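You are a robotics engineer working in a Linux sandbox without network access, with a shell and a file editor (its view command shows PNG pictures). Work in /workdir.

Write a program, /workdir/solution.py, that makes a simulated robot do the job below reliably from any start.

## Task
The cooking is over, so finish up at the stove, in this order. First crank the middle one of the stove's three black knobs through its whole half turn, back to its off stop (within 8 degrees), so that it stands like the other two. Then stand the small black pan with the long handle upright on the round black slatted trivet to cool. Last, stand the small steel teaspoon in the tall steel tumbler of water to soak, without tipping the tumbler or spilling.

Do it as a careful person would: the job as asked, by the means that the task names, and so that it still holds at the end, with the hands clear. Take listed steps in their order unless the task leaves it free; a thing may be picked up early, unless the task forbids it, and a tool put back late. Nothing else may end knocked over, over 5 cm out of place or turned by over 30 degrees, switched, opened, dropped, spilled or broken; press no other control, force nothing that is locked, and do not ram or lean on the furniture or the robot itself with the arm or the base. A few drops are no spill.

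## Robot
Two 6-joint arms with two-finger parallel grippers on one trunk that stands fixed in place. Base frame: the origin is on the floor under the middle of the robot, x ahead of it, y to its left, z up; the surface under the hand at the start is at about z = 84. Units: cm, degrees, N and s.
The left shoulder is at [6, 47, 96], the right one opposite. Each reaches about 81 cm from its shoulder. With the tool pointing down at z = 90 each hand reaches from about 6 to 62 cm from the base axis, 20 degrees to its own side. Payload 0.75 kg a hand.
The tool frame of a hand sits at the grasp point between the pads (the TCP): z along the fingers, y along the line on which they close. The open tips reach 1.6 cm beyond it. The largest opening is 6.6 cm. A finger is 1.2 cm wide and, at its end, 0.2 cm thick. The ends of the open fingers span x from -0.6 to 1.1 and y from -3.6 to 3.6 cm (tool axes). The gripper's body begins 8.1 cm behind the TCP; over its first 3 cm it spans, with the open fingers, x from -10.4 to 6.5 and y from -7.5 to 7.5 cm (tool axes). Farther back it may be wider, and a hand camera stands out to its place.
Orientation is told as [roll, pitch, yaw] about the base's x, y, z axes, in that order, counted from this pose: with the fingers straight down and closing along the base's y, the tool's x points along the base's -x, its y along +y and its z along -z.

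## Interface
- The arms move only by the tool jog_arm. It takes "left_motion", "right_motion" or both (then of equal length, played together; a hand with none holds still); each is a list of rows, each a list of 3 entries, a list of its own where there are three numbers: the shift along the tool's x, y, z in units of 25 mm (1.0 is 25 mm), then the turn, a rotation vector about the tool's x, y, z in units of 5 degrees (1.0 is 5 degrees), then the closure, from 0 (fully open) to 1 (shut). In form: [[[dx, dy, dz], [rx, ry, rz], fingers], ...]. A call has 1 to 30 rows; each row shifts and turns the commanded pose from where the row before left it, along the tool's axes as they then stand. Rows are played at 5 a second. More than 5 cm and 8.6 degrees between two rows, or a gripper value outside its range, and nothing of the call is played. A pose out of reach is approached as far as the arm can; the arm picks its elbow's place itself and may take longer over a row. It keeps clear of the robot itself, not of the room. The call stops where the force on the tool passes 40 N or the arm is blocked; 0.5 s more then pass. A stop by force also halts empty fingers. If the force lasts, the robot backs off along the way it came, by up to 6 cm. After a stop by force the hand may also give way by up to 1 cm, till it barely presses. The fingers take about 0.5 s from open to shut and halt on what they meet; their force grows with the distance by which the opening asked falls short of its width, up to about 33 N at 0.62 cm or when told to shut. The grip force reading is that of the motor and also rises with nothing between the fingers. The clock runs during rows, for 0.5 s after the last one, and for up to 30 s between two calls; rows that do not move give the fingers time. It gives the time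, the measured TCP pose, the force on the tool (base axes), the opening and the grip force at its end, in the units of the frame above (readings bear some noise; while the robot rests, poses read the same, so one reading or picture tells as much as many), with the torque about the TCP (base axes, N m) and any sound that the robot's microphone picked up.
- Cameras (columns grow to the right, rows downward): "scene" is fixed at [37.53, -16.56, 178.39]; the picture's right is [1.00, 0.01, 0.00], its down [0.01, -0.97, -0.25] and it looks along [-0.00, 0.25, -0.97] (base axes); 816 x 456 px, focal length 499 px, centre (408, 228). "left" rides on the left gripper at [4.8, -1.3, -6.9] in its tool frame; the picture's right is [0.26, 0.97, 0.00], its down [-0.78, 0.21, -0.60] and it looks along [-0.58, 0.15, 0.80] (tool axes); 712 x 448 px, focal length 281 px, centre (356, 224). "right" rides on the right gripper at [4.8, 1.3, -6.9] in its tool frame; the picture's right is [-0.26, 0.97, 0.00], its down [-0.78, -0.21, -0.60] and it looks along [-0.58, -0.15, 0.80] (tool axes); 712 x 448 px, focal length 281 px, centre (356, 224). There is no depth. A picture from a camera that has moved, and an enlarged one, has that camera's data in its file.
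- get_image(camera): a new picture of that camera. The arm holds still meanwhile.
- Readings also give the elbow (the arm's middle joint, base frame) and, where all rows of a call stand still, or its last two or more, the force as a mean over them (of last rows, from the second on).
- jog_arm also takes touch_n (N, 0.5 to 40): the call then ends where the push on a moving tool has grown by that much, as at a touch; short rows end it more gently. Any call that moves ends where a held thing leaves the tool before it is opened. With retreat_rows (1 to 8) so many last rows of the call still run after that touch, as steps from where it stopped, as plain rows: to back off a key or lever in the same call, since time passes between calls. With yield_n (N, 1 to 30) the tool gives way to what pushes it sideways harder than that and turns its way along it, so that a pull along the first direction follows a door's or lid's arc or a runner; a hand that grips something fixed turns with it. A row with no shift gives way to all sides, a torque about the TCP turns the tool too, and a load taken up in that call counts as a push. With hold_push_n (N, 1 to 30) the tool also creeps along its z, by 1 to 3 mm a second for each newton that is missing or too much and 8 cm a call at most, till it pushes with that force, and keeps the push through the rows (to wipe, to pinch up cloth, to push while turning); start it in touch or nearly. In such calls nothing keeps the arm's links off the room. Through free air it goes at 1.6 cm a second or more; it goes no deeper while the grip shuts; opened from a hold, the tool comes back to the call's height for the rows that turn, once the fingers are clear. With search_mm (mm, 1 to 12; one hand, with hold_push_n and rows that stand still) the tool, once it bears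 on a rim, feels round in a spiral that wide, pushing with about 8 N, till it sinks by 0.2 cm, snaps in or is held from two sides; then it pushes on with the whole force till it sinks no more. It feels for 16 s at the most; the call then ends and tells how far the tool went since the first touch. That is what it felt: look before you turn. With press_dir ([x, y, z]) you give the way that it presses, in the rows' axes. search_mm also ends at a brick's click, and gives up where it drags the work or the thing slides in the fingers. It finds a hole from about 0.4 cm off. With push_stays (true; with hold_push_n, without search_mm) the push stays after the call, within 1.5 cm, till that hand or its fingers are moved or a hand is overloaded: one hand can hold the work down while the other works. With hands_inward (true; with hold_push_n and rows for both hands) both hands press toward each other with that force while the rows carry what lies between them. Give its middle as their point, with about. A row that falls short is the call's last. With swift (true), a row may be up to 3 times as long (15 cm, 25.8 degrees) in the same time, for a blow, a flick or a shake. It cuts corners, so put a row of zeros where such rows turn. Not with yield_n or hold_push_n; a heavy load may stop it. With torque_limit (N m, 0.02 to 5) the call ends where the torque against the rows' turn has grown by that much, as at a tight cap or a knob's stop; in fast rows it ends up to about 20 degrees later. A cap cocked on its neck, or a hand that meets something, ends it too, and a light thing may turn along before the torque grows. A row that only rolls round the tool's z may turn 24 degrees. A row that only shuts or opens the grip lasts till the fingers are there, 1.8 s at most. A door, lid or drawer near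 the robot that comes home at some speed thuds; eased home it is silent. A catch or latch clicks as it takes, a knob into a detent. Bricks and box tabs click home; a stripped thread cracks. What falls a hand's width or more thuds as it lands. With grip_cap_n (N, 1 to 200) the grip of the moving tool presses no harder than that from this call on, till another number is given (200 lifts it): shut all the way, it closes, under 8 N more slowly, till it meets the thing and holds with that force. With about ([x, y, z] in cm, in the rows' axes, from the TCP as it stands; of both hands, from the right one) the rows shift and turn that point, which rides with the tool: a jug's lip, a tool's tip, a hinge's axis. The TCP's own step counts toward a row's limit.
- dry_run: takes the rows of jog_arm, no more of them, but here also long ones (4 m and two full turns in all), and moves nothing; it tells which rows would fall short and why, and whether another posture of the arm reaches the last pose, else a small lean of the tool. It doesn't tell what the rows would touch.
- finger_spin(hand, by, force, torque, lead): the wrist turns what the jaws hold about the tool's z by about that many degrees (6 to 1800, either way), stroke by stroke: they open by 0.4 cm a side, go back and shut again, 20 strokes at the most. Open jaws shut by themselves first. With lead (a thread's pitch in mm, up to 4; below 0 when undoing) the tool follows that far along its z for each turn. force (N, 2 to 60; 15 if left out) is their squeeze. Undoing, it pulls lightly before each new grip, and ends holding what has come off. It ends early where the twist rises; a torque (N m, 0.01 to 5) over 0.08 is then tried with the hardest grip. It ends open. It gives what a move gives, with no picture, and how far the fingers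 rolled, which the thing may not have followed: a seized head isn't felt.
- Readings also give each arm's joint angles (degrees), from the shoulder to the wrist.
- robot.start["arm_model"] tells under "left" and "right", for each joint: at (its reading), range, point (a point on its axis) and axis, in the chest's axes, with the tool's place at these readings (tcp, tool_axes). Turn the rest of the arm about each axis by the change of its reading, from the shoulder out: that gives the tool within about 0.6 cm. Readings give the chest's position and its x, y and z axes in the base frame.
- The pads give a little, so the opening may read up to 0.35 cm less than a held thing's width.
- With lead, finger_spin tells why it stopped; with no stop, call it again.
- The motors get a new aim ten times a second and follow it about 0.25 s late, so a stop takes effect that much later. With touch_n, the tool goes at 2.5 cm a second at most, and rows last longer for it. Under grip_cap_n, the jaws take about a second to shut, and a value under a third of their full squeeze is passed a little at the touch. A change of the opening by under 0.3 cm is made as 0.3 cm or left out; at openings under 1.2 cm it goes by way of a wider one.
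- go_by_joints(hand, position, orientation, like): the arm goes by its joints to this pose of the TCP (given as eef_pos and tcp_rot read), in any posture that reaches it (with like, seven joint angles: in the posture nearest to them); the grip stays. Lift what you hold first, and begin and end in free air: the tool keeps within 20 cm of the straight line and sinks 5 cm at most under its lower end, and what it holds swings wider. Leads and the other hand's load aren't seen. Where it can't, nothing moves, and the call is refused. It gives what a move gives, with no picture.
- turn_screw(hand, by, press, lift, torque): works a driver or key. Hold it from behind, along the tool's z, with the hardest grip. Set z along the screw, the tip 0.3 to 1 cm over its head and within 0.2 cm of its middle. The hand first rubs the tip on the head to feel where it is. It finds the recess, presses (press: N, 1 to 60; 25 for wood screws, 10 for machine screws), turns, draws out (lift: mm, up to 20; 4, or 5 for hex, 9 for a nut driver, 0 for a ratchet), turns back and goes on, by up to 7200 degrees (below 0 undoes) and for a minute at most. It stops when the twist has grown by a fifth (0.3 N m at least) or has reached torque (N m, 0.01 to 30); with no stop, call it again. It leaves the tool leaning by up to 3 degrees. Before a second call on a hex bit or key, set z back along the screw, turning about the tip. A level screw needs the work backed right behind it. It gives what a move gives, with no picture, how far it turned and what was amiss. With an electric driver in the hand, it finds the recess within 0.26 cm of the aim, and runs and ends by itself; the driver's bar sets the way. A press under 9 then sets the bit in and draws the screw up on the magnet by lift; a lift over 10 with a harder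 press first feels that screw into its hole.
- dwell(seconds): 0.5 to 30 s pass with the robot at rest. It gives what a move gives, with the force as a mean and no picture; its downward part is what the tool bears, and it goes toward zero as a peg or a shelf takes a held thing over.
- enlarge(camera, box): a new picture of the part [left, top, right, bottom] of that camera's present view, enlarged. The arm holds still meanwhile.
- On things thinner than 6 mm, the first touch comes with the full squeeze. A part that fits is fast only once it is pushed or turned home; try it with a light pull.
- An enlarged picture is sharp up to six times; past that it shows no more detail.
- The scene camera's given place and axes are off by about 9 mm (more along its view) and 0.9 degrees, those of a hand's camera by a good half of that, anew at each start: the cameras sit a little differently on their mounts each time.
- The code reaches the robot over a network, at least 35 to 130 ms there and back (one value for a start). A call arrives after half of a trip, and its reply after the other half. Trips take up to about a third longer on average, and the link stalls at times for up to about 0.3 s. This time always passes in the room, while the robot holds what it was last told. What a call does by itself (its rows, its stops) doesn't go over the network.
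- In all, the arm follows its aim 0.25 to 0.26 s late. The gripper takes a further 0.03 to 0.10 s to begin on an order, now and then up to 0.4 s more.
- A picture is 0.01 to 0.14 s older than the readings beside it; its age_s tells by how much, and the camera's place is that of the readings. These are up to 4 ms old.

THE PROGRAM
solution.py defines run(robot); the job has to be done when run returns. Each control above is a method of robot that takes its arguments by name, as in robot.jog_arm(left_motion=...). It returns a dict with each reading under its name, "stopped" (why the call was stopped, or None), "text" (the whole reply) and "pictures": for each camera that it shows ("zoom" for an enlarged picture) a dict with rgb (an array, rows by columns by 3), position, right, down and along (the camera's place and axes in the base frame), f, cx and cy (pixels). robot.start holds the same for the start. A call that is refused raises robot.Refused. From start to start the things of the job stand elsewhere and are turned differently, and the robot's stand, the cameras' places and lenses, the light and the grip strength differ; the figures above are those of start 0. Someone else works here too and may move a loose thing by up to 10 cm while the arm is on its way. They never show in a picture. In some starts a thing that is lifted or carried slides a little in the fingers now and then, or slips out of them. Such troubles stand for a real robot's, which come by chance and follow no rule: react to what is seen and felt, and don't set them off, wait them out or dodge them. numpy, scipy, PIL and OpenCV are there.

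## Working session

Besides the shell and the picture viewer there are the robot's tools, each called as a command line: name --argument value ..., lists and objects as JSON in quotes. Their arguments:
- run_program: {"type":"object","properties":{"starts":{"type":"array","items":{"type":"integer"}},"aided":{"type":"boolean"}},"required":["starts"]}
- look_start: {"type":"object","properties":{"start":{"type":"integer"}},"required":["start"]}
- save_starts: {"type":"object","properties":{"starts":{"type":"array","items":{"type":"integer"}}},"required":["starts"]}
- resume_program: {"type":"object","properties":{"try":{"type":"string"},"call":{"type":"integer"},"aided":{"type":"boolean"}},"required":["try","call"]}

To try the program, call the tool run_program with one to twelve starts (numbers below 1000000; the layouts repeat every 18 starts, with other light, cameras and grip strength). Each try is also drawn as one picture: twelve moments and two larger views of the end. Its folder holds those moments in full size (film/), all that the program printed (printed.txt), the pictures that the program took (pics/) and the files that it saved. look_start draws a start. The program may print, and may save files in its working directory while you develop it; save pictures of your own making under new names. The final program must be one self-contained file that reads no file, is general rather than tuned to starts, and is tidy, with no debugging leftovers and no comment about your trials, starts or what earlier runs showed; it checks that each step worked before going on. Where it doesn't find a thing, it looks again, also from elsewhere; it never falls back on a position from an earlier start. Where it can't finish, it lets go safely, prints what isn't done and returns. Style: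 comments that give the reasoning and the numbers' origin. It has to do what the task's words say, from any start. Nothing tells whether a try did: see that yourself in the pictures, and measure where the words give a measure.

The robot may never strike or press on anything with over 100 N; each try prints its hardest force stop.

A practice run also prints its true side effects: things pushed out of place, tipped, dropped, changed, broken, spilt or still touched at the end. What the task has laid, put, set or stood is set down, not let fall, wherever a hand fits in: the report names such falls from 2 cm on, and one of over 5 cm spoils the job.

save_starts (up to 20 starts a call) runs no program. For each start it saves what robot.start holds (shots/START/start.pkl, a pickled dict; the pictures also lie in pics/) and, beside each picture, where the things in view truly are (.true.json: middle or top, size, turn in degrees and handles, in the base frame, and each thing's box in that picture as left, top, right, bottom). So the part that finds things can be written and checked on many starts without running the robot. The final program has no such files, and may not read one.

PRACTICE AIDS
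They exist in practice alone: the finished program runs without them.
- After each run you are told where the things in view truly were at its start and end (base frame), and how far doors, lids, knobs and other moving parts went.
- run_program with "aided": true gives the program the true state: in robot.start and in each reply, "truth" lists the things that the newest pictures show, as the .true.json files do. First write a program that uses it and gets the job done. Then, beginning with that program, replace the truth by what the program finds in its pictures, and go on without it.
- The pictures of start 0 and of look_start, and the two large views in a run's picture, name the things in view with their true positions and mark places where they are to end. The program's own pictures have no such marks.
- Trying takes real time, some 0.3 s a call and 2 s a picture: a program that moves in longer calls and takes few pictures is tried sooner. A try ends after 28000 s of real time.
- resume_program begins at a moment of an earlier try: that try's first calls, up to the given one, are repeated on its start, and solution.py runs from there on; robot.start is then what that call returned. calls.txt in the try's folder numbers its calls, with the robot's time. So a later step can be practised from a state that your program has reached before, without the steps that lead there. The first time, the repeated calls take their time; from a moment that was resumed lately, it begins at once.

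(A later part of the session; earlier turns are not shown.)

```bash
cd /workdir && cat src/d_arm.py src/g_kitchen.py src/z_run.py
```

```text
# ------------------------------------------------------------------------------------- an arm

OPENING = 6.6  # the largest gap between the fingers
TIP = 1.6      # how far the fingertips reach beyond the TCP


def finger_hulls(gap):
    """Corner points (tool axes) round each finger as its camera sees it, with a margin."""
    corners = np.array([[0.65, -0.1, 1.75], [0.65, 0.35, 1.75], [-0.65, -0.1, 1.75], [1.5, 2.0, -2.2],
                        [2.4, 0.5, -3.8], [2.4, 2.3, -3.8], [2.5, 0.5, -5.0], [2.5, 3.2, -5.0],
                        [-3.5, 0.5, -6.9], [-3.5, 3.2, -6.9]]) + Y * gap / 2
    return corners, corners * [1, -1, 1]


def finger_edges(gap):
    """The straight edges (tool axes) that outline the fingertips, each with a point inside."""
    edges = np.array([[[0.51, 0.15, TIP], [1.12, 1.42, TIP - 3]],     # the ridge of the back
                      [[-0.51, 0.0, TIP], [-2.19, 0.46, TIP - 5]],    # the far edge of the pad
                      [[-0.51, 0.0, TIP], [0.51, 0.0, TIP]]]) + Y * gap / 2
    inside = np.array([0.3, 0.2 + gap / 2, 0.0])
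    return [(edge * mirror, inside * mirror) for mirror in ([1, 1, 1], [1, -1, 1]) for edge in edges]


class Arm:
    """Moves one hand to poses in the plan's frame, making up for friction and false readings."""

    def __init__(self, robot, side):
        self.robot, self.side = robot, side
        self.take(robot.start)
        place, axes = self.read
        camera = View(robot.start["pictures"][side])
        self.given_seat = axes.T @ (camera.place - place), axes.T @ camera.axes  # the camera in tool axes
        self.seat = None  # the same as measured
        self.closure = 0.0
        self.sag = np.zeros(6)  # what the joints miss beyond their lags: under a load, or after a stop
        self.command = self.command_for(joints_for(side, *self.read))
        # The true pose is the read one shifted, tilted (base axes) and rolled about the fingers.
        self.shift, self.tilt, self.roll = np.zeros(3), np.eye(3), np.eye(3)
        self.last_fix = None  # the pose at which these were last measured

    def take(self, reply):
        self.reading = reply
        turn = Rotation.from_euler("xyz", reply[self.side + "_tcp_rot"], degrees=True)
        self.read = np.array(reply[self.side + "_eef_pos"], float), turn.as_matrix() @ DOWN
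        self.gap = reply[self.side + "_finger_gap"]

    def pose(self):
        place, axes = self.read
        return place + self.shift, self.tilt @ axes @ self.roll

    def joints(self, place, axes):
        """The joint readings at which the hand truly has this pose."""
        return joints_for(self.side, place - self.shift, self.tilt.T @ axes @ self.roll.T)

    def pose_at(self, joints):
        place, axes = pose_for(self.side, joints)
        return place + self.shift, self.tilt @ axes @ self.roll

    def strain(self, place, axes):
        return strain(self.side, place - self.shift, self.tilt.T @ axes @ self.roll.T)

    def command_for(self, joints, sense=0):
        """The pose to command for these joint angles; sense is 1 for a joint on the rise, -1 for
        one that falls, and 0 for one that is to stay."""
        falling, rising = lags(self.side, joints) + self.sag
        return pose_for(self.side, joints + (rising + falling) / 2 + sense * (rising - falling) / 2)

    def play(self, commands, **options):
        """Send the tool through these commanded poses; False if the robot stopped on the way."""
        rows = []
        for place, axes in commands:
            start, now = self.command
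            turn = rotation_vector(now.T @ axes)
            count = int(max(np.linalg.norm(place - start) / 4.8, np.linalg.norm(turn) / 8.3)) + 1  # a row's limits
            for _ in range(count):
                rows.append([(now.T @ (place - start) / count / 2.5).tolist(), (turn / count / 5).tolist(), self.closure])
                now = now @ rotation(turn / count)
            self.command = place, axes
        for first in range(0, len(rows), 30):
            self.take(self.robot.jog_arm(**{self.side + "_motion": rows[first:first + 30]}, **options))
            if self.reading["stopped"]:
                log(self.side, "STOP", self.reading["stopped"], self.reading[self.side + "_ft_force"])
                self.command = self.command_for(joints_for(self.side, *self.read))  # the robot now holds it there
                return False
        return True

    def follow(self, path, free=True, **options):
        """Go through the poses of path, each joint commanded ahead by its lag.

        A joint sticks as long as its command lies between its two lags, so the command leads it
        on the side to which it moves and returns to the middle at the end, where nothing creeps.
        Where the way was free, what a joint still misses is made up for in later moves.
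        """
        now, sense, commands = joints_for(self.side, *self.read), np.zeros(6), []
        for pose in path:
            aim = self.joints(*pose)
            moves = np.abs(aim - now) > 0.07
            sense, now = np.where(moves, np.sign(aim - now), sense), np.where(moves, aim, now)
            commands.append(self.command_for(now, sense))
        if not self.play(commands + commands[-1:] * 2 + [self.command_for(now)], **options):
            return False
        if free:
            missing = np.clip(now - joints_for(self.side, *self.read), -2, 2)
            self.sag = np.clip(self.sag + 0.6 * np.abs(sense) * missing, -5, 5)
        return True

    def line_to(self, place, axes, step):
        start, now = self.pose()
        turn = rotation_vector(now.T @ axes)
        count = int(max(np.linalg.norm(place - start) / step, np.linalg.norm(turn) / min(7, 4 * step))) + 1
        return [(start + (place - start) * k / count, now @ rotation(turn * k / count)) for k in range(1, count + 1)]

    def move(self, place, axes=None, within=0.5, step=2.0, tries=4, **options):
        """Go straight to a pose, step cm a row, and correct till it is within so many cm."""
        axes = self.pose()[1] if axes is None else axes
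        for _ in range(tries):
            arrived = self.follow(self.line_to(place, axes, step), **options)
            miss = np.linalg.norm(self.pose()[0] - place)
            log(self.side, " move", place, "miss", self.pose()[0] - place, rotation_vector(axes.T @ self.pose()[1]), "sag", self.sag, "F", self.reading[self.side + "_ft_force"])
            if not arrived or miss < within:
                return arrived
        return True

    def swing(self, place, axes):
        """Go by the joints, through free air; this also unwinds the wrist."""
        joints = self.joints(place, axes)
        self.sag = np.zeros(6)
        command = self.command_for(joints)
        try:
            self.take(self.robot.go_by_joints(
                hand=self.side, position=command[0].tolist(), like=np.insert(joints, 2, 0).tolist(),
                orientation=Rotation.from_matrix(command[1] @ DOWN).as_euler("xyz", degrees=True).tolist()))
        except self.robot.Refused:
            log(self.side, "REFUSED swing", place)
            self.move(place, axes, within=2)
            return
        self.command = self.command_for(joints_for(self.side, *self.read)) if self.reading["stopped"] else command
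        log(self.side, "swing", self.reading["t"], place, self.pose()[0] - place, self.reading["stopped"], self.reading[self.side + "_joint angles"])

    def set_gap(self, gap, **options):
        self.closure = float(np.clip(1 - gap / OPENING, 0, 1))
        return self.play([self.command] * 2, **options)

    def picture(self):
        """The hand camera's view, placed by the best known pose, with the fingers left out."""
        self.reply = self.robot.get_image(camera=self.side)
        view = View(self.reply["pictures"][self.side])
        read_axes = Rotation.from_matrix(view.axes @ self.given_seat[1].T).as_matrix()
        self.read = view.place - read_axes @ self.given_seat[0], read_axes  # a picture comes without readings
        (place, axes), seat = self.pose(), self.seat or self.given_seat
        view.place, view.axes = place + axes @ seat[0], axes @ seat[1]
        for hull in finger_hulls(self.gap):
            view.hide(place + hull @ axes.T)
        view.clear = cv2.erode(view.clear, np.ones((9, 9)))
        return view

    def find_fingers(self):
        """Measure how the camera sits from the outline of the dark, open fingers before a bright
        wall. Its given place may be over 1 cm off, which is more than a grip forgives."""
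        view = View(self.robot.get_image(camera=self.side)["pictures"][self.side])
        view.place, view.axes = self.given_seat
        points, outward = [], []
        for edge, inside in finger_edges(self.gap):
            first, last = view.pixels(edge)
            normal = unit([last[1] - first[1], first[0] - last[0]])
            count = 3 + int(4 * np.linalg.norm(edge[1] - edge[0]))
            points += list(np.linspace(edge[0], edge[1], count + 2)[1:-1])
            outward += [normal * np.sign(normal @ (first - view.pixels(inside)))] * count
        points, outward = np.array(points), np.array(outward)

        def outline(errors):  # each error is a shift and a turn of the camera, in tool axes
            return view.pixels(view.place + (points - view.place - errors[..., None, :3]) @ rotation(errors[..., 3:]))

        def contrast(pixels, width):  # in plain brightness, where no facet's edge rivals the outline
            grey = blur(view.rgb.mean(2) / np.percentile(view.rgb, 75), width / 1.5)
            return pick(grey, pixels + width * outward) - pick(grey, pixels - width * outward)

        error = climb(lambda errors, index: contrast(outline(errors), max(3, 14 * 0.85 ** index)).mean(1)
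                      - 0.002 * np.square(errors[:, 3:]).sum(1), np.zeros(6), [0.7] * 6, 2000, 16)
        for reach in (9, 4):  # then each point finds its edge, and the error is fitted to those
            across = outline(error) + np.arange(-reach, reach, 0.25)[:, None, None] * outward
            steps = contrast(across, 1.2)
            edges = across[steps.argmax(0), np.arange(len(points))]
            fit = least_squares(lambda e: np.r_[np.sum((outline(e) - edges) * outward, 1), 1.2 * e[3:]], error, loss="soft_l1")
            error = fit.x
        log(self.side, "fingers", error, np.mean((np.abs(fit.fun[:-3]) < 1.5) & (steps.max(0) > 0.1)), np.median(np.abs(fit.fun)))
        if np.mean((np.abs(fit.fun[:-3]) < 1.5) & (steps.max(0) > 0.1)) > 0.85:
            self.seat = view.place + error[:3], rotation(error[3:]) @ view.axes

    def look(self, plan, hulls=()):
        """Take a picture and learn the true pose from the grain in it; hulls cover raised things."""
        view, (place, axes) = self.picture(), self.pose()
        clear = view.clear.copy()
        for hull in hulls:
            view.hide(hull)
        cm, degrees = 1.6, 3.2  # the scene camera's and the readings' errors together
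        fix = None
        if self.last_fix is not None:  # the errors change slowly with the posture
            way = np.linalg.norm(place - self.last_fix[0]) + np.linalg.norm(rotation_vector(axes.T @ self.last_fix[1])) / 4
            fix = plan.register(view, place, min(0.25 + way / 100, 0.7), min(0.6 + way / 35, 2.0))
        fix = fix or plan.register(view, place, cm, degrees)
        view.clear, view.fixed = clear, fix is not None
        if fix:
            place, axes = place + fix[0], fix[1] @ axes
            read_place, read_axes = self.read
            self.shift, self.last_fix = place - read_place, (place, axes)
            self.roll = rotation(rotation_vector(read_axes.T @ axes) * UP)
            self.tilt = axes @ self.roll.T @ read_axes.T
        log(self.side, "look", self.reading["t"], "fix", fix and (fix[0], rotation_vector(fix[1])), "shift", self.shift, "tilt", rotation_vector(self.tilt), "roll", rotation_vector(self.roll)[2], getattr(plan, "quality", None), "gap", self.gap)
        return view




# --------------------------------------------------------------------------- the whole kitchen

def block(*spans):
    """Points that fill a box, at most 2 cm apart."""
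    return np.array(list(itertools.product(*(np.linspace(a, b, int((b - a) / 2) + 2) for a, b in spans))))


# The gripper in tool axes, as the other hand's camera shows it: a cross within the given bounds.
HAND_BODY = np.vstack([block((-2.7, 2.7), (-3.7, 3.7), (-8.1, -4.5)),     # the fingers' roots
                       block((-2.2, 2.2), (-7.5, 7.5), (-11.1, -8.1)),    # their rail
                       block((-11.5, -4), (-2.7, 2.7), (-14, -9)),        # a housing
                       block((2, 6.5), (-2.3, 2.3), (-10.5, -8)),         # the camera
                       block((-4, 3.5), (-3.5, 3.5), (-24, -11.1))])      # the wrist
SAFE_HEIGHT = COUNTER + 21  # where the hand passes over the tumbler with the spoon in it


def hand_points(place, axes):
    return place + HAND_BODY @ axes.T


def handle_points(pan):
    return pan.at([(along, 0, 3.2 + 0.18 * along) for along in np.linspace(PAN_RADIUS, PAN_LENGTH - 0.7, 8)])


def distance_to_drum(points, foot, radius, height):
    return np.maximum(level_distance(points, foot) - radius, points[:, 2] - foot[2] - height).min()


def distance_to_tumbler(points, tumbler):
    return distance_to_drum(points, tumbler.place, TUMBLER_RADIUS, TUMBLER_HEIGHT)


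def distance_to_pan(points, pan):
    return min(distance_to_drum(points, pan.place, PAN_RADIUS, PAN_HEIGHT),
               np.linalg.norm(points[:, None] - handle_points(pan), axis=2).min() - 1)


def overhead(arm, place, axes):
    """The pose high over this one, drawn toward the shoulder where the arm would get straight."""
    top = np.array([*place[:2], max(place[2], SAFE_HEIGHT)])
    outward = unit((top - HAND * axes[:, 2] - shoulder(arm.side)) * [1, 1, 0])
    return top - 1.1 * max(0, stretch(arm.side, top - arm.shift, axes) - 56) * outward, axes


class Load:
    """A thing in a hand, kept in tool axes: as it was gripped, and as it was last seen."""

    def __init__(self, arm, thing):
        self.arm = arm
        self.gripped = self.seen = thing.carried(arm.pose(), ORIGIN)

    def update(self, thing):
        self.seen = thing.carried(self.arm.pose(), ORIGIN)

    def now(self):
        return self.seen.carried(ORIGIN, self.arm.pose())

    def unslipped(self):
        return self.gripped.carried(ORIGIN, self.arm.pose())

    def hand_for(self, goal):
        return Thing(*ORIGIN).carried(self.seen.pose, goal.pose).pose


class Kitchen:
    """The two arms, the plan of the counter, and the things as they were last seen."""

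    def __init__(self, robot):
        self.robot = robot
        self.arms = {side: Arm(robot, side) for side in SIDES}
        self.pan = self.trivet = self.tumbler = self.spoon = None
        self.clearing = None  # where the pan stood at first

    def nearest(self, thing):
        return min(self.arms.values(), key=lambda arm: level_distance(shoulder(arm.side), thing.place))

    def travel(self, arm, place, axes):
        """Bring an empty hand up, and by way of its joints high over this pose."""
        if arm.pose()[0][2] < SAFE_HEIGHT - 3:
            arm.move(*overhead(arm, *arm.pose()), within=2, step=3)
        arm.swing(*overhead(arm, place, axes))

    def park(self, arm):
        home = np.array([16, 20 * SIDES[arm.side], COUNTER + 24])  # before the counter, out of the scene camera's way
        if np.linalg.norm(arm.pose()[0] - home) > 5:
            self.travel(arm, home, DOWN)

    def ready(self, arm):
        """The arm, with its camera's seat measured; the bright wall is straight ahead."""
        for dip in (12, 4, 20, -4):
            if arm.seat is None:
                self.travel(arm, np.array([48, 20 * SIDES[arm.side], COUNTER + 23]), pointing(0, dip))
                arm.set_gap(OPENING)
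                arm.find_fingers()
        return arm

    def hulls(self):
        """Points round each raised thing that is known."""
        hulls = [thing.drum(radius + 0.3, height) for thing, radius, height in (
            (self.pan, PAN_RADIUS, PAN_HEIGHT), (self.trivet, TRIVET_RADIUS, TRIVET_HEIGHT),
            (self.tumbler, TUMBLER_RADIUS, TUMBLER_HEIGHT)) if thing]
        return hulls + ([self.pan.at(block((PAN_RADIUS, PAN_LENGTH), (-1, 1), (4.3, 6.5)))] if self.pan else [])

    def without_things(self, view):
        for hull in self.hulls():
            view.hide(hull)
        return view

    def look(self, arm):
        return arm.look(self.plan, self.hulls())

    def search(self, view):
        """Look for the things that are not known, each with those before it left out: the pan's
        floor is as round as the tumbler, and its handle as slim as the spoon. The least fits lie
        midway between those of the things and those of the clutter that is most like them."""
        pan = None if self.pan else find(view, PAN, 0.5)
        self.pan = self.pan or pan
        self.trivet = self.trivet or find(self.without_things(copy.deepcopy(view)), TRIVET, 0.3)
        if pan:
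            if self.trivet and level_distance(pan.place, self.trivet.place) < TRIVET_RADIUS:  # then it stands higher
                eye = view.place - pan.at(PAN_HEIGHT * UP)
                pan = settle(view, PAN, Thing(pan.place + eye / eye[2] * TRIVET_HEIGHT), (0.2, 0.2, 0))
            self.pan = with_handle(view, pan)
        self.tumbler = self.tumbler or find(self.without_things(view), TUMBLER, 0.52)
        self.spoon = self.spoon or find(self.without_things(view), SPOON, 0.62, range(0, 360, 5))

    def survey(self):
        """Find all things afresh with the scene camera, since anyone may have moved them."""
        for arm in self.arms.values():
            self.park(arm)
        self.pan = self.trivet = self.tumbler = self.spoon = None
        scene = scene_view(self.robot)
        self.search(copy.deepcopy(scene))
        self.plan = Plan(self.without_things(scene))
        log("survey", [(n, getattr(self, n) and (getattr(self, n).place, getattr(self, n).azimuth, getattr(self, n).fit)) for n in ("pan", "trivet", "tumbler", "spoon")])

    def need(self, *names):
        """Make sure that these things are known; missing ones are sought with the hands' cameras."""
        posts = [(42, 10), (42, -10), (42, 30), (42, -30), (56, 12), (56, -12)]
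        while missing := [name for name in names if not getattr(self, name)]:
            if not posts:
                raise Trouble(f"the {missing[0]} is nowhere to be seen")
            x, y = posts.pop(0)
            arm = self.ready(self.arms["left" if y > 0 else "right"])
            self.travel(arm, np.array([x, y, SAFE_HEIGHT]), pointing(0, 115 if x < 50 else 75))
            arm.set_gap(OPENING)
            self.search(self.look(arm))
            self.park(arm)
        if self.clearing is None and self.pan:
            self.clearing = self.pan.place


# ------------------------------------------------------------------------------------- the job

STEPS = ("turn the middle knob off", "stand the pan on the trivet", "stand the teaspoon in the tumbler")


def run(robot):
    """Look over the counter, try the first step that is not done, and so on till all are."""
    kitchen = Kitchen(robot)
    knob_off = pan_stands = spoon_stands = False
    troubles = []
    for _ in range(24):  # five rounds do it where nothing slips or is moved
        try:
            kitchen.survey()
            if not knob_off:
                knob_off = turn_knob_off(kitchen)
                continue
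            kitchen.need("pan", "trivet")
            pan_stands = pan_on_trivet(kitchen)
            if not pan_stands:
                stand_pan_on_trivet(kitchen)
            elif not spoon_stands:
                spoon_stands = stand_spoon_in_tumbler(kitchen)
            else:
                break
        except (Trouble, robot.Refused) as trouble:
            log("TROUBLE", trouble)
            troubles.append(str(trouble))
            if troubles.count(troubles[-1]) > 5:
                break
    for arm in kitchen.arms.values():
        kitchen.park(arm)
    undone = [step for step, done in zip(STEPS, (knob_off, pan_stands, spoon_stands)) if not done]
    print(f"Not done: {'; '.join(undone)}. Troubles: {'; '.join(dict.fromkeys(troubles)) or 'none'}." if undone else "All done.")
```

```bash
cd /workdir && cat src/j_spoon.py
```

```text
# --------------------------------------------------------------------------- step 3: the spoon

SPOON_AXIS = np.array([[along, 0, 0.7] for along in np.linspace(SPOON_END, SPOON_TIP, 8)])
HANGING = np.array([[0, 0, -1.0], [0, -1, 0], [-1, 0, 0]])  # bowl down, its back toward x
HANDLE_HEIGHTS = {-1: 0.33, 0: 0.5, 3.3: 1.15, 5: 1.3}       # over the counter, at so many cm toward the bowl


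class Pinch:
    """A way to take the lying spoon by the edges of its handle, with the fingertips on the counter.

    The fingers are pitched toward the bowl and rolled by 0 or 180. They have to shut in line with
    the handle, or they roll it over; so where the arm needs it, the handle is first swung round.
    """

    def __init__(self, along, pitch, roll=0, swing=0):
        self.along, self.swing, height = along, swing, HANDLE_HEIGHTS[along]
        axes = pointing(0, 90 - pitch, roll)
        tips = 0.5 * abs(axes[2, 0])  # the height of the tips' middle, 0.5 cm from their corners
        self.hand = Thing([along, 0, height] + ((tips - height) / axes[2, 2] - TIP) * axes[:, 2], axes)
        self.held = Thing(*ORIGIN).carried(self.hand.pose, ORIGIN)
        self.doubt = (0.25 / height) ** 2 + abs(swing) / 100 + (pitch / 110) ** 2  # a low handle may be missed
        self.name = along, pitch, roll, swing

    def swung(self, spoon, pivot=SPOON_BOWL):
        """The spoon after the swing. Pushed at its light handle, it turns on its bowl."""
        axes = spoon.axes @ rotation(self.swing * UP)
        return Thing(spoon.at(pivot * X) - pivot * axes[:, 0], axes)

    def pose(self, spoon):
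        return self.hand.carried(ORIGIN, spoon.pose).pose

    def astride(self, spoon):
        """The hand over the handle before the swing, already turned as it will be after it."""
        return self.pose(self.swung(spoon, self.along))


def hover(place, axes):
    return place - 3 * axes[:, 2] + 3 * UP, axes


def risk(kitchen, arm, hands, held=None):
    """Under 1 if the arm is at ease in all these poses and nothing is touched; held is the spoon in tool axes."""
    body = np.vstack([hand_points(*hand) for hand in hands])
    room = min(distance_to_tumbler(body, kitchen.tumbler), distance_to_pan(body, kitchen.pan), body[:, 2].min() - COUNTER + 1)
    if held:
        spoon = np.vstack([held.carried(ORIGIN, hand).at(SPOON_AXIS) for hand in hands])
        room = min(room, distance_to_tumbler(spoon, kitchen.tumbler), distance_to_pan(spoon, kitchen.pan))
    return max(arm.strain(*hand) for hand in hands) + max(0, 2.5 - room) / 1.5


def hanging(tumbler, azimuth, height, before=0):
    """The spoon upright with its tip that high over the counter, that far before the tumbler's axis."""
    axes = rotation(azimuth * UP) @ HANGING
    return Thing(tumbler.place - before * heading(azimuth) + height * UP - axes @ SPOON_AXIS[-1], axes)


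def stations(tumbler, azimuth):
    """Before the tumbler, where the camera sees it past the shut fingers; over it; and in it."""
    over = TUMBLER_HEIGHT + 3.5  # leaves room for a spoon that has slid in the fingers
    return hanging(tumbler, azimuth, over, 9), hanging(tumbler, azimuth, over), hanging(tumbler, azimuth, TUMBLER_FLOOR)


def joint_way(arm, first, last):
    """Poses between two, with all joints turning evenly: so the wrist rolls the way it has room."""
    start, end = arm.joints(*first), arm.joints(*last)
    return [arm.pose_at(joints) for joints in np.linspace(start, end, int(np.abs(end - start).max() / 7) + 2)[1:]]


def plan_soak(kitchen, spoon):
    """The risk, arm, pinch and azimuth for taking the spoon straight into the tumbler.

    The hand holds it at a slant of 42 degrees: while it lies, that keeps the gripper off the
    counter, and when it hangs, it keeps the fingers off the tumbler's rim.
    """
    arm, pinch = kitchen.nearest(kitchen.tumbler), Pinch(0, 42)
    grip = pinch.pose(spoon)
    taking, plans = risk(kitchen, arm, [grip, hover(*grip)]), [(2, 0)]
    for azimuth in sorted(range(-90, 91, 15), key=abs) if taking < 1 else ():
        hands = [pinch.pose(goal) for goal in stations(kitchen.tumbler, azimuth)]
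        soaking = max(arm.strain(*hand) for hand in hands)
        if soaking < min(plans)[0]:
            plans.append((max(taking, soaking, risk(kitchen, arm, joint_way(arm, hover(*grip), hands[0])[::3], pinch.held)), azimuth))
    danger, azimuth = min(plans, key=lambda plan: plan[0])
    return danger, arm, pinch, azimuth


def lay_way(spoon, goal, lift, count):
    """The spoon's poses on its way over the counter. It turns late, when it has left its neighbours."""
    turn = wrapped(goal.azimuth - spoon.azimuth)
    return [Thing(spoon.place + (goal.place - spoon.place) * part + lift * UP, rotation((spoon.azimuth + turn * part ** 2) * UP))
            for part in np.linspace(0, 1, count)]


def lay_goals(kitchen):
    """Places for the spoon with their drawbacks, across the spot where the pan stood, as that is
    known to be clear. One that only gets it out of a corner means laying it once more."""
    goals = []
    for azimuth in range(-180, 180, 20):
        options = []
        for shift in itertools.product((0, -3), (0, -3, 3), (0,)):
            goal = Thing(kitchen.clearing + shift - SPOON_MIDDLE * heading(azimuth), rotation(azimuth * UP))
            if level_distance(goal.at(SPOON_AXIS), kitchen.trivet.place).min() > TRIVET_RADIUS + 2:
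                danger = max(plan_soak(kitchen, Thing(goal.place, rotation((azimuth + off) * UP)))[0] for off in (-12, 12))  # it may shift
                options.append((min(2 * danger, 1.5) + np.linalg.norm(shift) / 20, goal))
        goals += sorted(options, key=lambda option: option[0])[:1]
    return goals


def plan_lay(kitchen):
    """The arm, pinch, goal and lift for laying the spoon where it can be taken into the tumbler.
    It goes 1.6 cm over the counter, unless the hand has to pass over the tumbler."""
    pinches = [Pinch(along, pitch, roll, swing) for along in HANDLE_HEIGHTS for pitch in (-50, -40, -20, 0, 20, 30, 40, 50)
               for roll in (0, 180) for swing in (range(-45, 46, 15) if along <= 0 else [0])]  # pushed nearer the bowl, all of it slides
    ways = sorted(((drawback + (lift > 2), goal, lift) for drawback, goal in lay_goals(kitchen) for lift in (1.6, 10)), key=lambda way: way[0])
    least, plan = 6, None
    for pinch, arm in itertools.product(sorted(pinches, key=lambda pinch: pinch.doubt), kitchen.arms.values()):
        spoon, first = pinch.swung(kitchen.spoon), pinch.astride(kitchen.spoon)
        if pinch.doubt > least or stretch(arm.side, *first) > 61.5:
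            continue
        taking = risk(kitchen, arm, [first, hover(*first), pinch.pose(spoon)])
        for drawback, goal, lift in ways:
            if taking > 1.1 or pinch.doubt + 1.5 * taking + drawback > least:
                break
            hands = [pinch.pose(pose) for pose in lay_way(spoon, goal, lift, 7) + [goal]]
            if np.abs(np.diff([arm.joints(*hand) for hand in hands], axis=0)).max() < 180:  # no joint meets its limit
                laying = max(taking, risk(kitchen, arm, hands + [hover(*hands[-1])], pinch.held))
                if laying < 1.1 and pinch.doubt + 1.5 * laying + drawback < least:
                    least, plan = pinch.doubt + 1.5 * laying + drawback, (arm, pinch, goal, lift)
                    note = laying
    if not plan:
        raise Trouble("the spoon cannot be reached safely")
    log("lay plan", least, note, plan[0].side, plan[1].name, plan[2].place, plan[2].azimuth, plan[3])
    return plan


def holds_spoon(arm):
    """The gap reads 0.4 to 0.7 across the handle's edges, and 0.15 once it has rolled on its side."""
    return 0.07 < arm.gap < 1.2


def straddle(kitchen, arm, pose_for_spoon, gap):
    """Find the spoon from close by, and stand the fingertips on the counter beside its handle."""
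    for above in (3, 0):  # the last look is the closest, since someone may move the spoon
        place, axes = hover(*pose_for_spoon(kitchen.spoon))
        arm.move(place + above * UP, axes)
        arm.set_gap(OPENING)
        seen = settle(kitchen.look(arm), SPOON, kitchen.spoon, (0.5, 0.5, 0), (8, 0, 3), SPOON_AXIS[4])  # it rocks on its bowl
        log("see spoon", seen.fit, seen.place - kitchen.spoon.place, seen.azimuth, np.degrees(np.arcsin(seen.axes[2, 1])), tru(arm.reply, "spoon"))
        if seen.fit < 0.5:
            raise Trouble("the spoon is no longer where it was seen")
        kitchen.spoon = Thing([*seen.at(0.5 * UP)[:2], COUNTER], rotation(seen.azimuth * UP))
    place, axes = pose_for_spoon(kitchen.spoon)
    arm.set_gap(gap)
    arm.move(place + 1.8 * UP, axes, within=0.25, step=1)
    arm.move(place - 0.4 * UP, axes, step=0.4, tries=1, free=False)  # the soft arm rests on the counter with a few newtons


def take_spoon(kitchen, arm, pinch):
    kitchen.travel(kitchen.ready(arm), *hover(*pinch.astride(kitchen.spoon)))
    if pinch.swing:
        straddle(kitchen, arm, pinch.astride, 3.6)
        kitchen.spoon = pinch.swung(kitchen.spoon)
        pushed = Thing(kitchen.spoon.at(-1.45 * np.sign(pinch.swing) * Y), kitchen.spoon.axes)  # half the gap, less half the handle
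        arm.move(*pinch.pose(pushed), step=0.5, tries=1, free=False)
        log("swung", arm.pose()[0] - pinch.pose(pushed)[0], tru(arm.reading, "spoon"))
        arm.move(pinch.pose(kitchen.spoon)[0] + 0.5 * UP, step=0.5, tries=1, free=False)
    straddle(kitchen, arm, pinch.pose, 2.4)
    arm.set_gap(1.3, grip_cap_n=200)
    arm.set_gap(0)
    log("spoon gripped", arm.gap, arm.pose()[0] - pinch.pose(kitchen.spoon)[0], tru(arm.reading, "spoon"))
    if not holds_spoon(arm):
        arm.set_gap(2.4)
        raise Trouble("the fingers did not get the spoon's handle")


def put_spoon_down(arm, place, axes):
    if holds_spoon(arm):
        arm.move(place - 0.2 * UP, axes, step=0.6, tries=1, free=False)
        log("laid", arm.gap, tru(arm.reading, "spoon"))
        arm.set_gap(2.4)
    arm.move(*hover(*arm.pose()), step=1, tries=1)
    log("left", tru(arm.reading, "spoon"))


def lay_spoon(kitchen):
    arm, pinch, goal, lift = plan_lay(kitchen)
    take_spoon(kitchen, arm, pinch)
    spoon = kitchen.spoon
    count = int(max(level_distance(spoon.place, goal.place) / 1.5, abs(wrapped(goal.azimuth - spoon.azimuth)) / 4)) + 2
    way = [pinch.pose(pose) for pose in lay_way(spoon, goal, lift, count)]
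    arm.move(*way[0], step=0.8)
    log("lifted", arm.gap, tru(arm.reading, "spoon"))
    if holds_spoon(arm) and arm.follow(way[1:]):
        kitchen.look(arm)
    log("carried", arm.gap, tru(arm.reading, "spoon"))
    below = arm.pose()[0] - lift * UP, arm.pose()[1]  # where a stop has ended the way
    put_spoon_down(arm, *(below if arm.reading["stopped"] else pinch.pose(goal)))


class Watch:
    """The free hand's camera, held still beside the tumbler. The mirroring spoon is lost among
    the tins behind it, but stands out in the difference from a picture taken before it came."""

    def __init__(self, kitchen, arm, azimuth):
        self.arm, self.tumbler = arm, kitchen.tumbler
        azimuth -= 62 * SIDES[arm.side]  # aslant: the spoon's swing shows from the side, its bowl from the front
        pose = self.tumbler.place - 16 * heading(azimuth) + 18 * UP, pointing(azimuth, 40)
        kitchen.travel(arm, *pose)
        arm.set_gap(OPENING)
        arm.move(*pose, within=1)
        self.before = kitchen.look(arm)

    def change(self, holder):
        view, (place, axes) = self.arm.picture(), holder.pose()
        seen = settle(view, TUMBLER, self.tumbler, (0.5, 0.5, 0))
        log("watch tumbler", seen.fit, seen.place - self.tumbler.place)
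        if seen.fit < 0.55 or level_distance(seen.place, self.tumbler.place) > 1.8:
            raise Trouble("the tumbler is no longer where it was seen")
        view.grey -= self.before.grey
        for hull in finger_hulls(holder.gap):
            view.hide(place + hull @ axes.T)
        return view

    def measure(self, load):
        """How the spoon hangs: between the pads it can slide, swing, and roll on either side."""
        view, held, fits = self.change(load.arm), load.unslipped(), []
        pads = HANDLE_HEIGHTS[0] * UP
        for roll in (0,) if load.arm.gap > 0.3 else (90, -90):
            freedom = ((1, 0.4, 0), (0, 0, 9)) if roll else ((1, 0, 0.4), (0, 9, 0))
            axes = [held.axes @ rotation(swing * Y) @ rotation(roll * heading(0, -11)) for swing in (0, 25, -25, 50)]  # the handle's slope
            fits.append(max((settle(view, SPOON, Thing(held.at(pads) - turn @ pads, turn), *freedom, pads) for turn in axes), key=lambda seen: seen.fit))
        log("hanging", load.arm.gap, [(seen.fit, seen.at(SPOON_AXIS[-1]) - self.tumbler.place, rotation_vector(held.axes.T @ seen.axes)) for seen in fits], tru(self.arm.reply, "spoon"))
        if max(seen.fit for seen in fits) < 0.2:  # an empty hand gives under 0.1
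            raise Trouble("the spoon cannot be seen in the hand")
        weights = [np.exp(seen.fit / 0.07) for seen in fits]  # where the side is in doubt, the middle is safe
        end, tip = np.average([seen.at(SPOON_AXIS[[0, -1]]) for seen in fits], 0, weights)
        along, _, across = (tip - end) @ held.axes
        axes = held.axes @ rotation(-azimuth_of([along, across]) * Y)
        load.update(Thing(tip - axes @ SPOON_AXIS[-1], axes))

    def spoon_stands(self, holder):
        """Whether the end of a handle has appeared over the rim, leaning any way."""
        view, end = self.change(holder), [SPOON[0][SPOON[0][:, 0, 0] < -0.5], SPOON[2]]
        fits = []
        for azimuth, lean in itertools.product(range(0, 360, 45), (-16, 16)):
            upright = hanging(self.tumbler, azimuth, TUMBLER_FLOOR)
            axes = upright.axes @ rotation(lean * Y)
            fits.append(settle(view, end, Thing(upright.at(SPOON_BOWL * X) - SPOON_BOWL * axes[:, 0], axes), (0.15, 0.3, 0.3), (0, 6, 5), SPOON_BOWL * X).fit)
        log("stands", np.round(fits, 2))
        return max(fits) > 0.5  # a handle gives over 0.7, an empty tumbler under 0.3


def bring_spoon(kitchen, load, azimuth):
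    """Lift the spoon, turn it bowl down on the way, and find the tumbler with this hand's camera."""
    arm = load.arm
    arm.move(*hover(*arm.pose()), step=0.8, tries=1)
    log("lifted", arm.gap, tru(arm.reading, "spoon"))
    if holds_spoon(arm):
        arm.follow(joint_way(arm, arm.pose(), load.hand_for(stations(kitchen.tumbler, azimuth)[0])))
    if not holds_spoon(arm):
        raise Trouble("the spoon has slipped out of the fingers")
    seen = settle(kitchen.look(arm), TUMBLER, kitchen.tumbler, (0.6, 0.6, 0))
    log("see tumbler", arm.gap, seen.fit, seen.place - kitchen.tumbler.place, tru(arm.reply, "spoon"))
    if seen.fit < 0.45 or level_distance(seen.place, kitchen.tumbler.place) > 2:
        raise Trouble("the tumbler is no longer where it was seen")
    kitchen.tumbler = seen


def aim_spoon(kitchen, load, azimuth, watch):
    """Hang the spoon over the tumbler's middle. The bowl has 2 cm to spare at the rim, and a
    sideways push of a newton there would tip the tumbler."""
    arm, over = load.arm, stations(kitchen.tumbler, azimuth)[1]
    for _ in range(4):
        if max(arm.strain(*load.hand_for(goal)) for goal in stations(kitchen.tumbler, azimuth)[1:]) > 1.1:
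            break
        arm.move(*load.hand_for(over), within=0.4, step=1.2)
        if not holds_spoon(arm):
            return
        kitchen.look(arm)
        watch.measure(load)
        if level_distance(load.now().at(SPOON_AXIS[2:]), kitchen.tumbler.place).max() < 0.9:
            return
    raise Trouble("the spoon hangs too badly in the fingers")


def soak_spoon(kitchen, arm, pinch, azimuth):
    other, = (hand for hand in kitchen.arms.values() if hand is not arm)
    kitchen.park(kitchen.ready(other))
    take_spoon(kitchen, arm, pinch)
    grip = arm.pose()
    load = Load(arm, pinch.held.carried(ORIGIN, grip))
    try:
        bring_spoon(kitchen, load, azimuth)
        before = arm.pose()
        watch = Watch(kitchen, other, azimuth)
        aim_spoon(kitchen, load, azimuth, watch)
    except Trouble:
        if holds_spoon(arm):  # back the way it came
            kitchen.park(other)
            arm.move(*pinch.pose(stations(kitchen.tumbler, azimuth)[0]), within=1)
            arm.follow(joint_way(arm, arm.pose(), hover(*grip)))
        put_spoon_down(arm, *grip)
        raise
    if holds_spoon(arm):
        arm.move(*load.hand_for(stations(kitchen.tumbler, azimuth)[2]), step=0.7, tries=1, free=False)
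    log("down", arm.gap, load.now().at(SPOON_AXIS[-1]) - kitchen.tumbler.place, arm.reading[arm.side + "_ft_force"], tru(arm.reading, "spoon"), tru(arm.reading, "tumbler"))
    arm.set_gap(3)
    place, axes = arm.pose()
    arm.move(place - 6 * axes[:, 2] + 2 * UP, step=0.8, tries=1)
    arm.move(*before, tries=1)
    log("end", tru(arm.reading, "spoon"), tru(arm.reading, "tumbler"))
    return watch.spoon_stands(arm)


def stand_spoon_in_tumbler(kitchen):
    """One attempt; True if the spoon is seen standing in the tumbler after it."""
    kitchen.need("tumbler", "spoon")
    danger, *plan = plan_soak(kitchen, kitchen.spoon)
    log("soak plan", kitchen.spoon.place, kitchen.spoon.azimuth, danger, plan[0].side, plan[2])
    if danger < 0.8:
        return soak_spoon(kitchen, *plan)
    lay_spoon(kitchen)
    return False
```

```bash
cd /workdir && cat src/e_knobfind.py src/f_things.py src/h_knob.py
```

```text
# -------------------------------------------------------------------------- seeing the knobs

KNOB_HEIGHT = COUNTER + 4.9
KNOB_PITCH = 11.05                    # from one knob to the next
MARK_RADIUS, MARK_LENGTH = 1.24, 0.8  # the white mark on the front of each knob's flat wing


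class Knob:
    """The middle knob: where its axis leaves the wing's front, that axis' azimuth, and the angle
    that is left to the off stop (clockwise; the mark goes from the left over the top)."""

    def __init__(self, front, azimuth, left):
        self.front, self.azimuth, self.left = front, azimuth, left


def bright_bars(view):
    """Small white bars on a dark ground: their middles and half lengths in pixels, and their light."""
    grey = np.exp(blur(view.grey, 0.6))
    ground = cv2.morphologyEx(grey, cv2.MORPH_OPEN, np.ones((11, 11)))
    light, peak = grey - ground, cv2.dilate(grey, np.ones((9, 9)))
    bright = (light > 0.45 * (peak - ground)) & (peak > 2 * ground + 15) & (view.clear > 0)
    count, labels, boxes, _ = cv2.connectedComponentsWithStats(bright.astype(np.uint8))
    bars = []
    for label in range(1, count):
        left, top, width, height, area = boxes[label]
        if 6 <= area <= 400:
            rows, columns = np.nonzero(labels[top:top + height, left:left + width] == label)
            pixels, weights = np.column_stack([columns + left, rows + top]), light[rows + top, columns + left].clip(1)
            (narrow, wide), directions = np.linalg.eigh(np.cov(pixels.T, aweights=weights, bias=True))
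            if wide > 2.5 * narrow and area > 0.7 * 12 * np.sqrt(wide * max(narrow, 0)):  # slim and solid, unlike letters
                bars.append([*np.average(pixels, 0, weights), *directions[:, 1] * np.sqrt(3 * wide), weights.max()])
    return np.reshape(bars, (-1, 5))


def find_knob(view):
    """Fit the three marks in a hand camera's view; None unless all three fit.

    Black knobs on a black panel show nothing else well. The outer two marks give the row's
    place, and the middle one's step out of their line gives its angle to a degree or two.
    Glints and lettering fail on their length, direction or light.
    """
    def misfit(state, seen):
        axes = rotation(state[3] * UP) @ rotation(state[4] * X)
        pointers = np.array([-Y, rotation(-state[5] * X) @ -Y, -Y]) @ axes.T
        middles = state[:3] + np.outer([-KNOB_PITCH, 0, KNOB_PITCH], axes[:, 1]) + MARK_RADIUS * pointers
        pixels = view.pixels(middles)
        halves = view.pixels(middles + pointers * MARK_LENGTH / 2) - pixels
        along = np.abs(np.sum(seen[:, 2:4] * halves, 1)) / np.sum(halves ** 2, 1) - 1
        across = (seen[:, 2] * halves[:, 1] - seen[:, 3] * halves[:, 0]) / np.sum(halves ** 2, 1)
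        dimmer = np.log(seen[:, 4] / seen[:, 4].max())
        priors = [(state[2] - KNOB_HEIGHT) / 0.4, state[3] / 4, state[4] / 0.6]
        return np.concatenate([along / 0.15, across / 0.15, dimmer / 0.3, priors, (pixels - seen[:, :2]).ravel() / 0.6])

    bars, fits = bright_bars(view), []
    rays = np.array([view.ray(bar[:2]) for bar in bars])
    for i, j in itertools.permutations(range(len(bars)), 2):
        if not 15 < azimuth_of(rays[j]) - azimuth_of(rays[i]) < 130:
            continue
        depths = np.linalg.solve(np.column_stack([-rays[i, :2], rays[j, :2]]), [0, 2 * KNOB_PITCH])
        outer = view.place + depths[:, None] * rays[[i, j]]
        if depths.min() < 5 or np.abs(outer[:, 2] - KNOB_HEIGHT).max() > 1.8:
            continue
        front = outer.mean(0) + MARK_RADIUS * Y
        if np.abs(misfit(np.r_[front, 0, 0, 0], bars[[i, i, j]])[[0, 2, 3, 5, 6, 8]]).max() > 4:
            continue
        for k in np.flatnonzero(np.linalg.norm(np.cross(rays, front - view.place), axis=1) < MARK_RADIUS + 1.5):
            seen = bars[[i, k, j]]
            state = min((np.r_[front, 0, 0, left] for left in range(0, 181, 20)), key=lambda s: np.abs(misfit(s, seen)).sum())
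            fits.append(least_squares(misfit, state, args=(seen,), x_scale=[1, 1, 1, 3, 3, 30], max_nfev=15))
    fits = sorted((fit for fit in fits if -12 < fit.x[5] < 192), key=lambda fit: fit.cost)
    log("knob", len(bars), len(fits), [(f.cost, f.x) for f in fits[:2]])
    if fits and fits[0].cost < 6:
        return Knob(fits[0].x[:3], fits[0].x[3], fits[0].x[5])
    return None


# ------------------------------------------------------------------------- seeing the things

def strokes(points):
    """A line through these points as short strokes: the middle and the direction of each."""
    points = np.array(points, float)
    return np.stack([(points[1:] + points[:-1]) / 2, np.diff(points, axis=0)], 1)


def ring(radius, height, count=48):
    return strokes(circle(height * UP, radius, count)[np.r_[:count, 0]])


def both_sides(profile, count):
    """The two edges of a handle along x, from rows of (x, half width, height)."""
    along = np.linspace(profile[0][0], profile[-1][0], count + 1)
    edge = np.column_stack([np.interp(along, [row[0] for row in profile], column) for column in np.transpose(profile)])
    return np.concatenate([strokes(edge), strokes(edge * [1, -1, 1])])


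# Outlines in parts, which count alike, about the point where the thing stands on the counter.
PAN_RADIUS, PAN_HEIGHT, PAN_LENGTH = 6.5, 4.3, 18.2  # the last from the bowl's middle to the handle's end
PAN = [ring(PAN_RADIUS - 0.05, PAN_HEIGHT), ring(5.65, 1.7), ring(4.3, 0.55)]  # rim, bend of the wall, floor
PAN_HANDLE = [both_sides([(7, 0.3, 4.3), (9.6, 0.3, 4.9)], 6), both_sides([(10.2, 0.7, 5.0), (17.8, 0.7, 6.1)], 14)]
TRIVET_RADIUS, TRIVET_HEIGHT = 8.95, 1.8
TRIVET = [ring(TRIVET_RADIUS, 1.3, 64), ring(8.24, 1.4, 64)]  # the edges of its hoop
TUMBLER_RADIUS, TUMBLER_HEIGHT, TUMBLER_FLOOR = 3.8, 10.4, 0.4
TUMBLER = [ring(TUMBLER_RADIUS - 0.05, TUMBLER_HEIGHT)]
# The spoon's point is where it is gripped, 3.8 cm from the handle's end: the last 3 cm lie too
# flat on the counter, and the rest of its length must reach the tumbler's floor.
SPOON_END, SPOON_MIDDLE, SPOON_BOWL, SPOON_TIP = -3.8, 3.2, 7.95, 10.2
SPOON = [both_sides([(-3.5, 0.44, 0.15), (-1.8, 0.42, 0.2), (0, 0.36, 0.55), (3, 0.26, 1.2), (5.3, 0.22, 1.4)], 22),
         ring(1, 1.05, 32) * [2.25, 1.43, 1] + [[SPOON_BOWL, 0, 0], [0, 0, 0]],
         strokes([(-3.55, 0.42, 0.15), (SPOON_END, 0.15, 0.15), (SPOON_END, -0.15, 0.15), (-3.55, -0.42, 0.15)])[[0, 1, 1, 2]]]


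class Thing:
    """A thing's place and axes, and how well its outline fits there."""

    def __init__(self, place, axes=np.eye(3), fit=0.0):
        self.place, self.axes, self.fit = np.array(place, float), axes, fit
        self.pose, self.azimuth = (self.place, axes), azimuth_of(axes[:, 0])

    def at(self, points):
        return self.place + np.array(points, float) @ self.axes.T

    def carried(self, old, new):
        """Where it gets when the hand that holds it goes from the pose old to new."""
        turn = new[1] @ old[1].T
        return Thing(new[0] + turn @ (self.place - old[0]), turn @ self.axes)

    def drum(self, radius, height):
        """Points round it, if it is round."""
        return self.at(np.vstack([circle(0 * UP, radius), circle(height * UP, radius)]))


def edge_field(grey, seen, sigma):
    """Edges as complex numbers of twice their normal's angle, so that both flanks of a line
    agree and clutter cancels. Strength saturates at a step of about a fifth in brightness."""
    grey = blur(grey, sigma)
    slope = (cv2.Sobel(grey, -1, 1, 0) + 1j * cv2.Sobel(grey, -1, 0, 1)) * sigma / 8
    field = slope ** 2 / (np.abs(slope) ** 2 + 0.04 ** 2) * cv2.erode(seen.astype(np.uint8), np.ones((5, 5)))
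    return np.dstack([field.real, field.imag]).astype(np.float32)


def candidates(view, outline, azimuths, count):
    """The likeliest poses on the whole counter, from the view laid flat at the outline's height."""
    cell, height = 0.15, outline[0][:, 0, 2].mean()
    grid = plane_grid(Plan.BOX, COUNTER + height, cell)
    field = blur(edge_field(*view.sample(grid), 1.0), 1.3)[::2, ::2]
    rows, columns = field.shape[:2]
    field = np.pad(field, ((50, 50), (50, 50), (0, 0)))
    scores = np.zeros((len(azimuths), rows, columns), np.float32)
    for score, azimuth in zip(scores, azimuths):
        for part in (part for part in outline if abs(part[:, 0, 2].mean() - height) < 1):
            for point, direction in part @ rotation(azimuth * UP).T:
                i, j = np.round(point[:2] / (2 * cell)).astype(int) + 50
                angle = np.radians(-2 * azimuth_of(direction))
                score += field[i:i + rows, j:j + columns] @ np.float32([np.cos(angle), np.sin(angle)]) / len(part) ** 0.5
    best, found = scores.max(0), []
    for _ in range(count):
        i, j = np.unravel_index(best.argmax(), best.shape)
        found.append(Thing(grid[2 * i, 2 * j] - height * UP, rotation(azimuths[scores[:, i, j].argmax()] * UP)))
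        best[max(i - 5, 0):i + 6, max(j - 5, 0):j + 6] = -1e3
    return found


def outline_fits(view, field, outline, places, axes):
    """For many poses: how well the outline's strokes lie on edges, from 0 to 1. A part that is
    more than half hidden loses by that, so that nothing is found behind the fingers."""
    turns, fits = axes.transpose(0, 2, 1), []
    for part in outline:
        points = places[:, None] + part[:, 0] @ turns
        pixels = view.pixels(points)
        along = (view.pixels(points + 0.1 * part[:, 1] @ turns) - pixels) @ [1, 1j]
        edges, seen = (cv2.remap(image, pixels.astype(np.float32), None, cv2.INTER_LINEAR) for image in (field, view.clear))
        agreement = -(edges @ [1, -1j] * along ** 2).real / (np.abs(along) ** 2 + 1e-9)
        fits.append(np.sum(agreement * seen, 1) / np.maximum(seen.sum(1), 0.45 * len(part)))
    return np.average(fits, 0, np.sqrt([len(part) for part in outline]))


def settle(view, outline, guess, shifts, turns=(0, 0, 0), pivot=(0, 0, 0)):
    """The pose near guess at which the outline fits the view best. It is sought by about so many
    cm along the thing's own axes, and by so many degrees about them at its point pivot."""
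    scale = view.focal / np.linalg.norm(guess.place - view.place)  # pixels for a cm
    field = edge_field(view.grey, view.clear > 0, np.clip(scale / 14, 0.8, 2))
    reach = scale * max(*shifts, max(turns) / 8)  # a degree moves a point 7 cm out by an eighth of a cm

    def poses(changes):
        axes = guess.axes @ rotation(changes[:, 3:])
        return guess.at(changes[:, :3] + pivot) - axes @ pivot, axes

    def score(changes, index):
        return outline_fits(view, blur(field, max(0.3 * reach * 0.65 ** index, 0.5)), outline, *poses(changes))

    places, axes = poses(climb(score, np.zeros(6), [*shifts, *turns], 500, 12)[None])
    return Thing(places[0], axes[0], outline_fits(view, field, outline, places, axes)[0])


def find(view, outline, least, azimuths=(0,)):
    """The best fit on the whole counter, or None if it is under least."""
    turns = (0, 0, 2 if len(azimuths) > 1 else 0)
    found = [settle(view, outline, guess, (0.3, 0.3, 0), turns) for guess in candidates(view, outline, azimuths, 8)]
    log("find", [(thing.place[:2], thing.fit) for thing in sorted(found, key=lambda t: -t.fit)[:2]])
    best = max(found, key=lambda thing: thing.fit)
    return best if best.fit > least else None


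def with_handle(view, pan):
    """The pan, turned to where its handle fits best: a bright steel neck, then a black grip."""
    axes = pan.axes @ rotation(np.outer(np.arange(0, 360, 0.5), UP))
    fits = outline_fits(view, edge_field(view.grey, view.clear > 0, 1.0), PAN_HANDLE, np.tile(pan.place, (len(axes), 1)), axes)
    neck, grip = (view.sample(pan.place + (part[:, 0] * [1, 0, 1]) @ axes.transpose(0, 2, 1))[0].mean(1) for part in PAN_HANDLE)
    fits += 0.4 * np.tanh(neck - grip)
    log("handle", azimuth_of(axes[fits.argmax(), :, 0]), fits.max(), np.roll(fits, -fits.argmax())[30:-30].max())
    return Thing(pan.place, axes[fits.argmax()], pan.fit)
# ---------------------------------------------------------------------------- step 1: the knob

def knob_pose(knob, slant, phase, depth):
    """The hand before the knob: fingertips depth behind the wing's front, rolled by phase.

    slant is the fingers' azimuth off the knob's axis and their dip. The hand cannot lie along
    the axis, as that is nearer to the counter than the gripper is thick; so it turns the knob
    like a universal joint, its pads kept along a line that turns about the knob's axis.
    """
    axis, z = heading(knob.azimuth), heading(knob.azimuth + slant[0], slant[1])
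    y = unit(np.cross(rotation(phase * axis) @ UP, z))
    touch = knob.front + (depth - 0.7 * z @ axis) * axis  # the pads bear about 0.7 cm behind the tips
    return touch - (TIP - 0.7) * z, np.column_stack([np.cross(y, z), y, z])


def stroke_range(arm):
    """The phases between which the pads lie within some 20 degrees of flat; beyond, they bind."""
    return (-65, 38) if arm.side == "left" else (-38, 65)


def knob_slant(arm, knob):
    """The least slant at which the arm can make a stroke, or None. At a dip of 26 the gripper's
    body, 7.5 cm thick from 8.1 cm behind the TCP on, passes 2 cm over the counter."""
    def worst_strain(slant):
        return max(arm.strain(*knob_pose(knob, slant, phase, depth))
                   for phase, depth in itertools.product(stroke_range(arm), (-2.0, 1.9)))

    slants = itertools.product(np.arange(0, -23, -2) * SIDES[arm.side], (26, 28, 30, 33))
    best = min(slants, key=lambda slant: max(worst_strain(slant), 0.5) + np.hypot(*slant) / 20)
    return best if worst_strain(best) < 1.1 else None


def inspect_knob(kitchen, arm, knob):
    """Measure the knob from close by, where all three marks show past the open fingers."""
    arm.set_gap(OPENING)
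    for back, above, azimuth in ((7.5, 4.8, -8), (10.5, 7.5, -8), (9.0, 6.0, 0), (13.0, 9.0, -14)):
        place = knob.front - back * heading(knob.azimuth) + above * UP
        arm.move(place, pointing(knob.azimuth + azimuth * SIDES[arm.side], 32), within=0.8)
        seen = find_knob(kitchen.look(arm))
        log("inspect TRUE", (truth(arm.reply, "middle gas knob") or {}).get("now"))
        if seen and np.linalg.norm(seen.front - knob.front) < 2:
            return seen
    raise Trouble("the knobs' marks cannot be seen")


def knob_stroke(arm, knob, slant):
    """Take the wing by its faces or by its ends, whichever lies right, and turn it some way."""
    lowest, highest = stroke_range(arm)
    first = (-knob.left - lowest) % 90 + lowest
    by_ends = round((first + knob.left) / 90) % 2 == 0
    last = min(highest, first + knob.left + 12)  # 12 degrees over the stop take up the play; the light grip gives
    # The wing is 4.1 by 1.75 cm and stands 2.2 cm out of a round boss as wide as it is long. Its
    # ends are rounded and need a deep grip; on its faces the fingers have to stop short of the boss.
    gap, width, depth = (6.0, 4.1, 2.4) if by_ends else (4.0, 1.75, 1.3)
    arm.set_gap(gap)
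    arm.move(*knob_pose(knob, slant, first, -2.5), within=0.4)
    arm.move(*knob_pose(knob, slant, first, -0.4), within=0.3, step=0.8)
    arm.move(*knob_pose(knob, slant, first, depth), step=0.4, tries=1, free=False)
    arm.set_gap(0, grip_cap_n=14)
    log("stroke", first, last, by_ends, slant, "gap", arm.gap, arm.reading["left_gripper_force"])
    if width - 0.5 < arm.gap < width + 1.1:
        for _ in range(3):  # only the wrist rolls, so that the stiff joints do not strain against the knob
            place, axes = arm.pose()
            roll = rotation_vector(axes.T @ knob_pose(knob, slant, last, depth)[1]) * UP
            if arm.move(place, axes @ rotation(roll), step=1, tries=1, free=False):
                break
        log("turned", arm.gap, "F", arm.reading["left_ft_force"], "T", arm.reading["left_torque"], "TRUE", (truth(arm.reading, "middle gas knob") or {}).get("now"))
    arm.set_gap(gap)
    arm.move(arm.pose()[0] - (depth + 2.5) * heading(knob.azimuth), step=0.8, tries=1, free=False)


def turn_knob_off(kitchen):
    """Turn the knob stroke by stroke; True once its mark is seen at the off stop."""
    # Look toward the back of the counter from points along it, with the hand of that side.
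    for y, ahead in ((15, 52), (-15, 52), (35, 52), (-35, 52), (12, 57), (-12, 57)):
        arm = kitchen.ready(kitchen.arms["left" if y > 0 else "right"])
        pose = np.array([ahead, y, COUNTER + (16 if y > 0 else 19)]), pointing(-10 * np.sign(y), 38)
        kitchen.travel(arm, *pose)
        arm.move(*pose, within=2)
        knob = find_knob(kitchen.look(arm))
        slant = knob and knob_slant(arm, knob)
        if slant:
            break
        kitchen.park(arm)
    else:
        raise Trouble("no knob within reach is to be seen")
    for _ in range(10):  # a half turn takes three strokes
        knob = inspect_knob(kitchen, arm, knob)
        if knob.left < 3:  # well within the 8 degrees allowed
            return True
        knob_stroke(arm, knob, slant)
    raise Trouble(f"the knob is still {knob.left:.0f} degrees from its stop")
```

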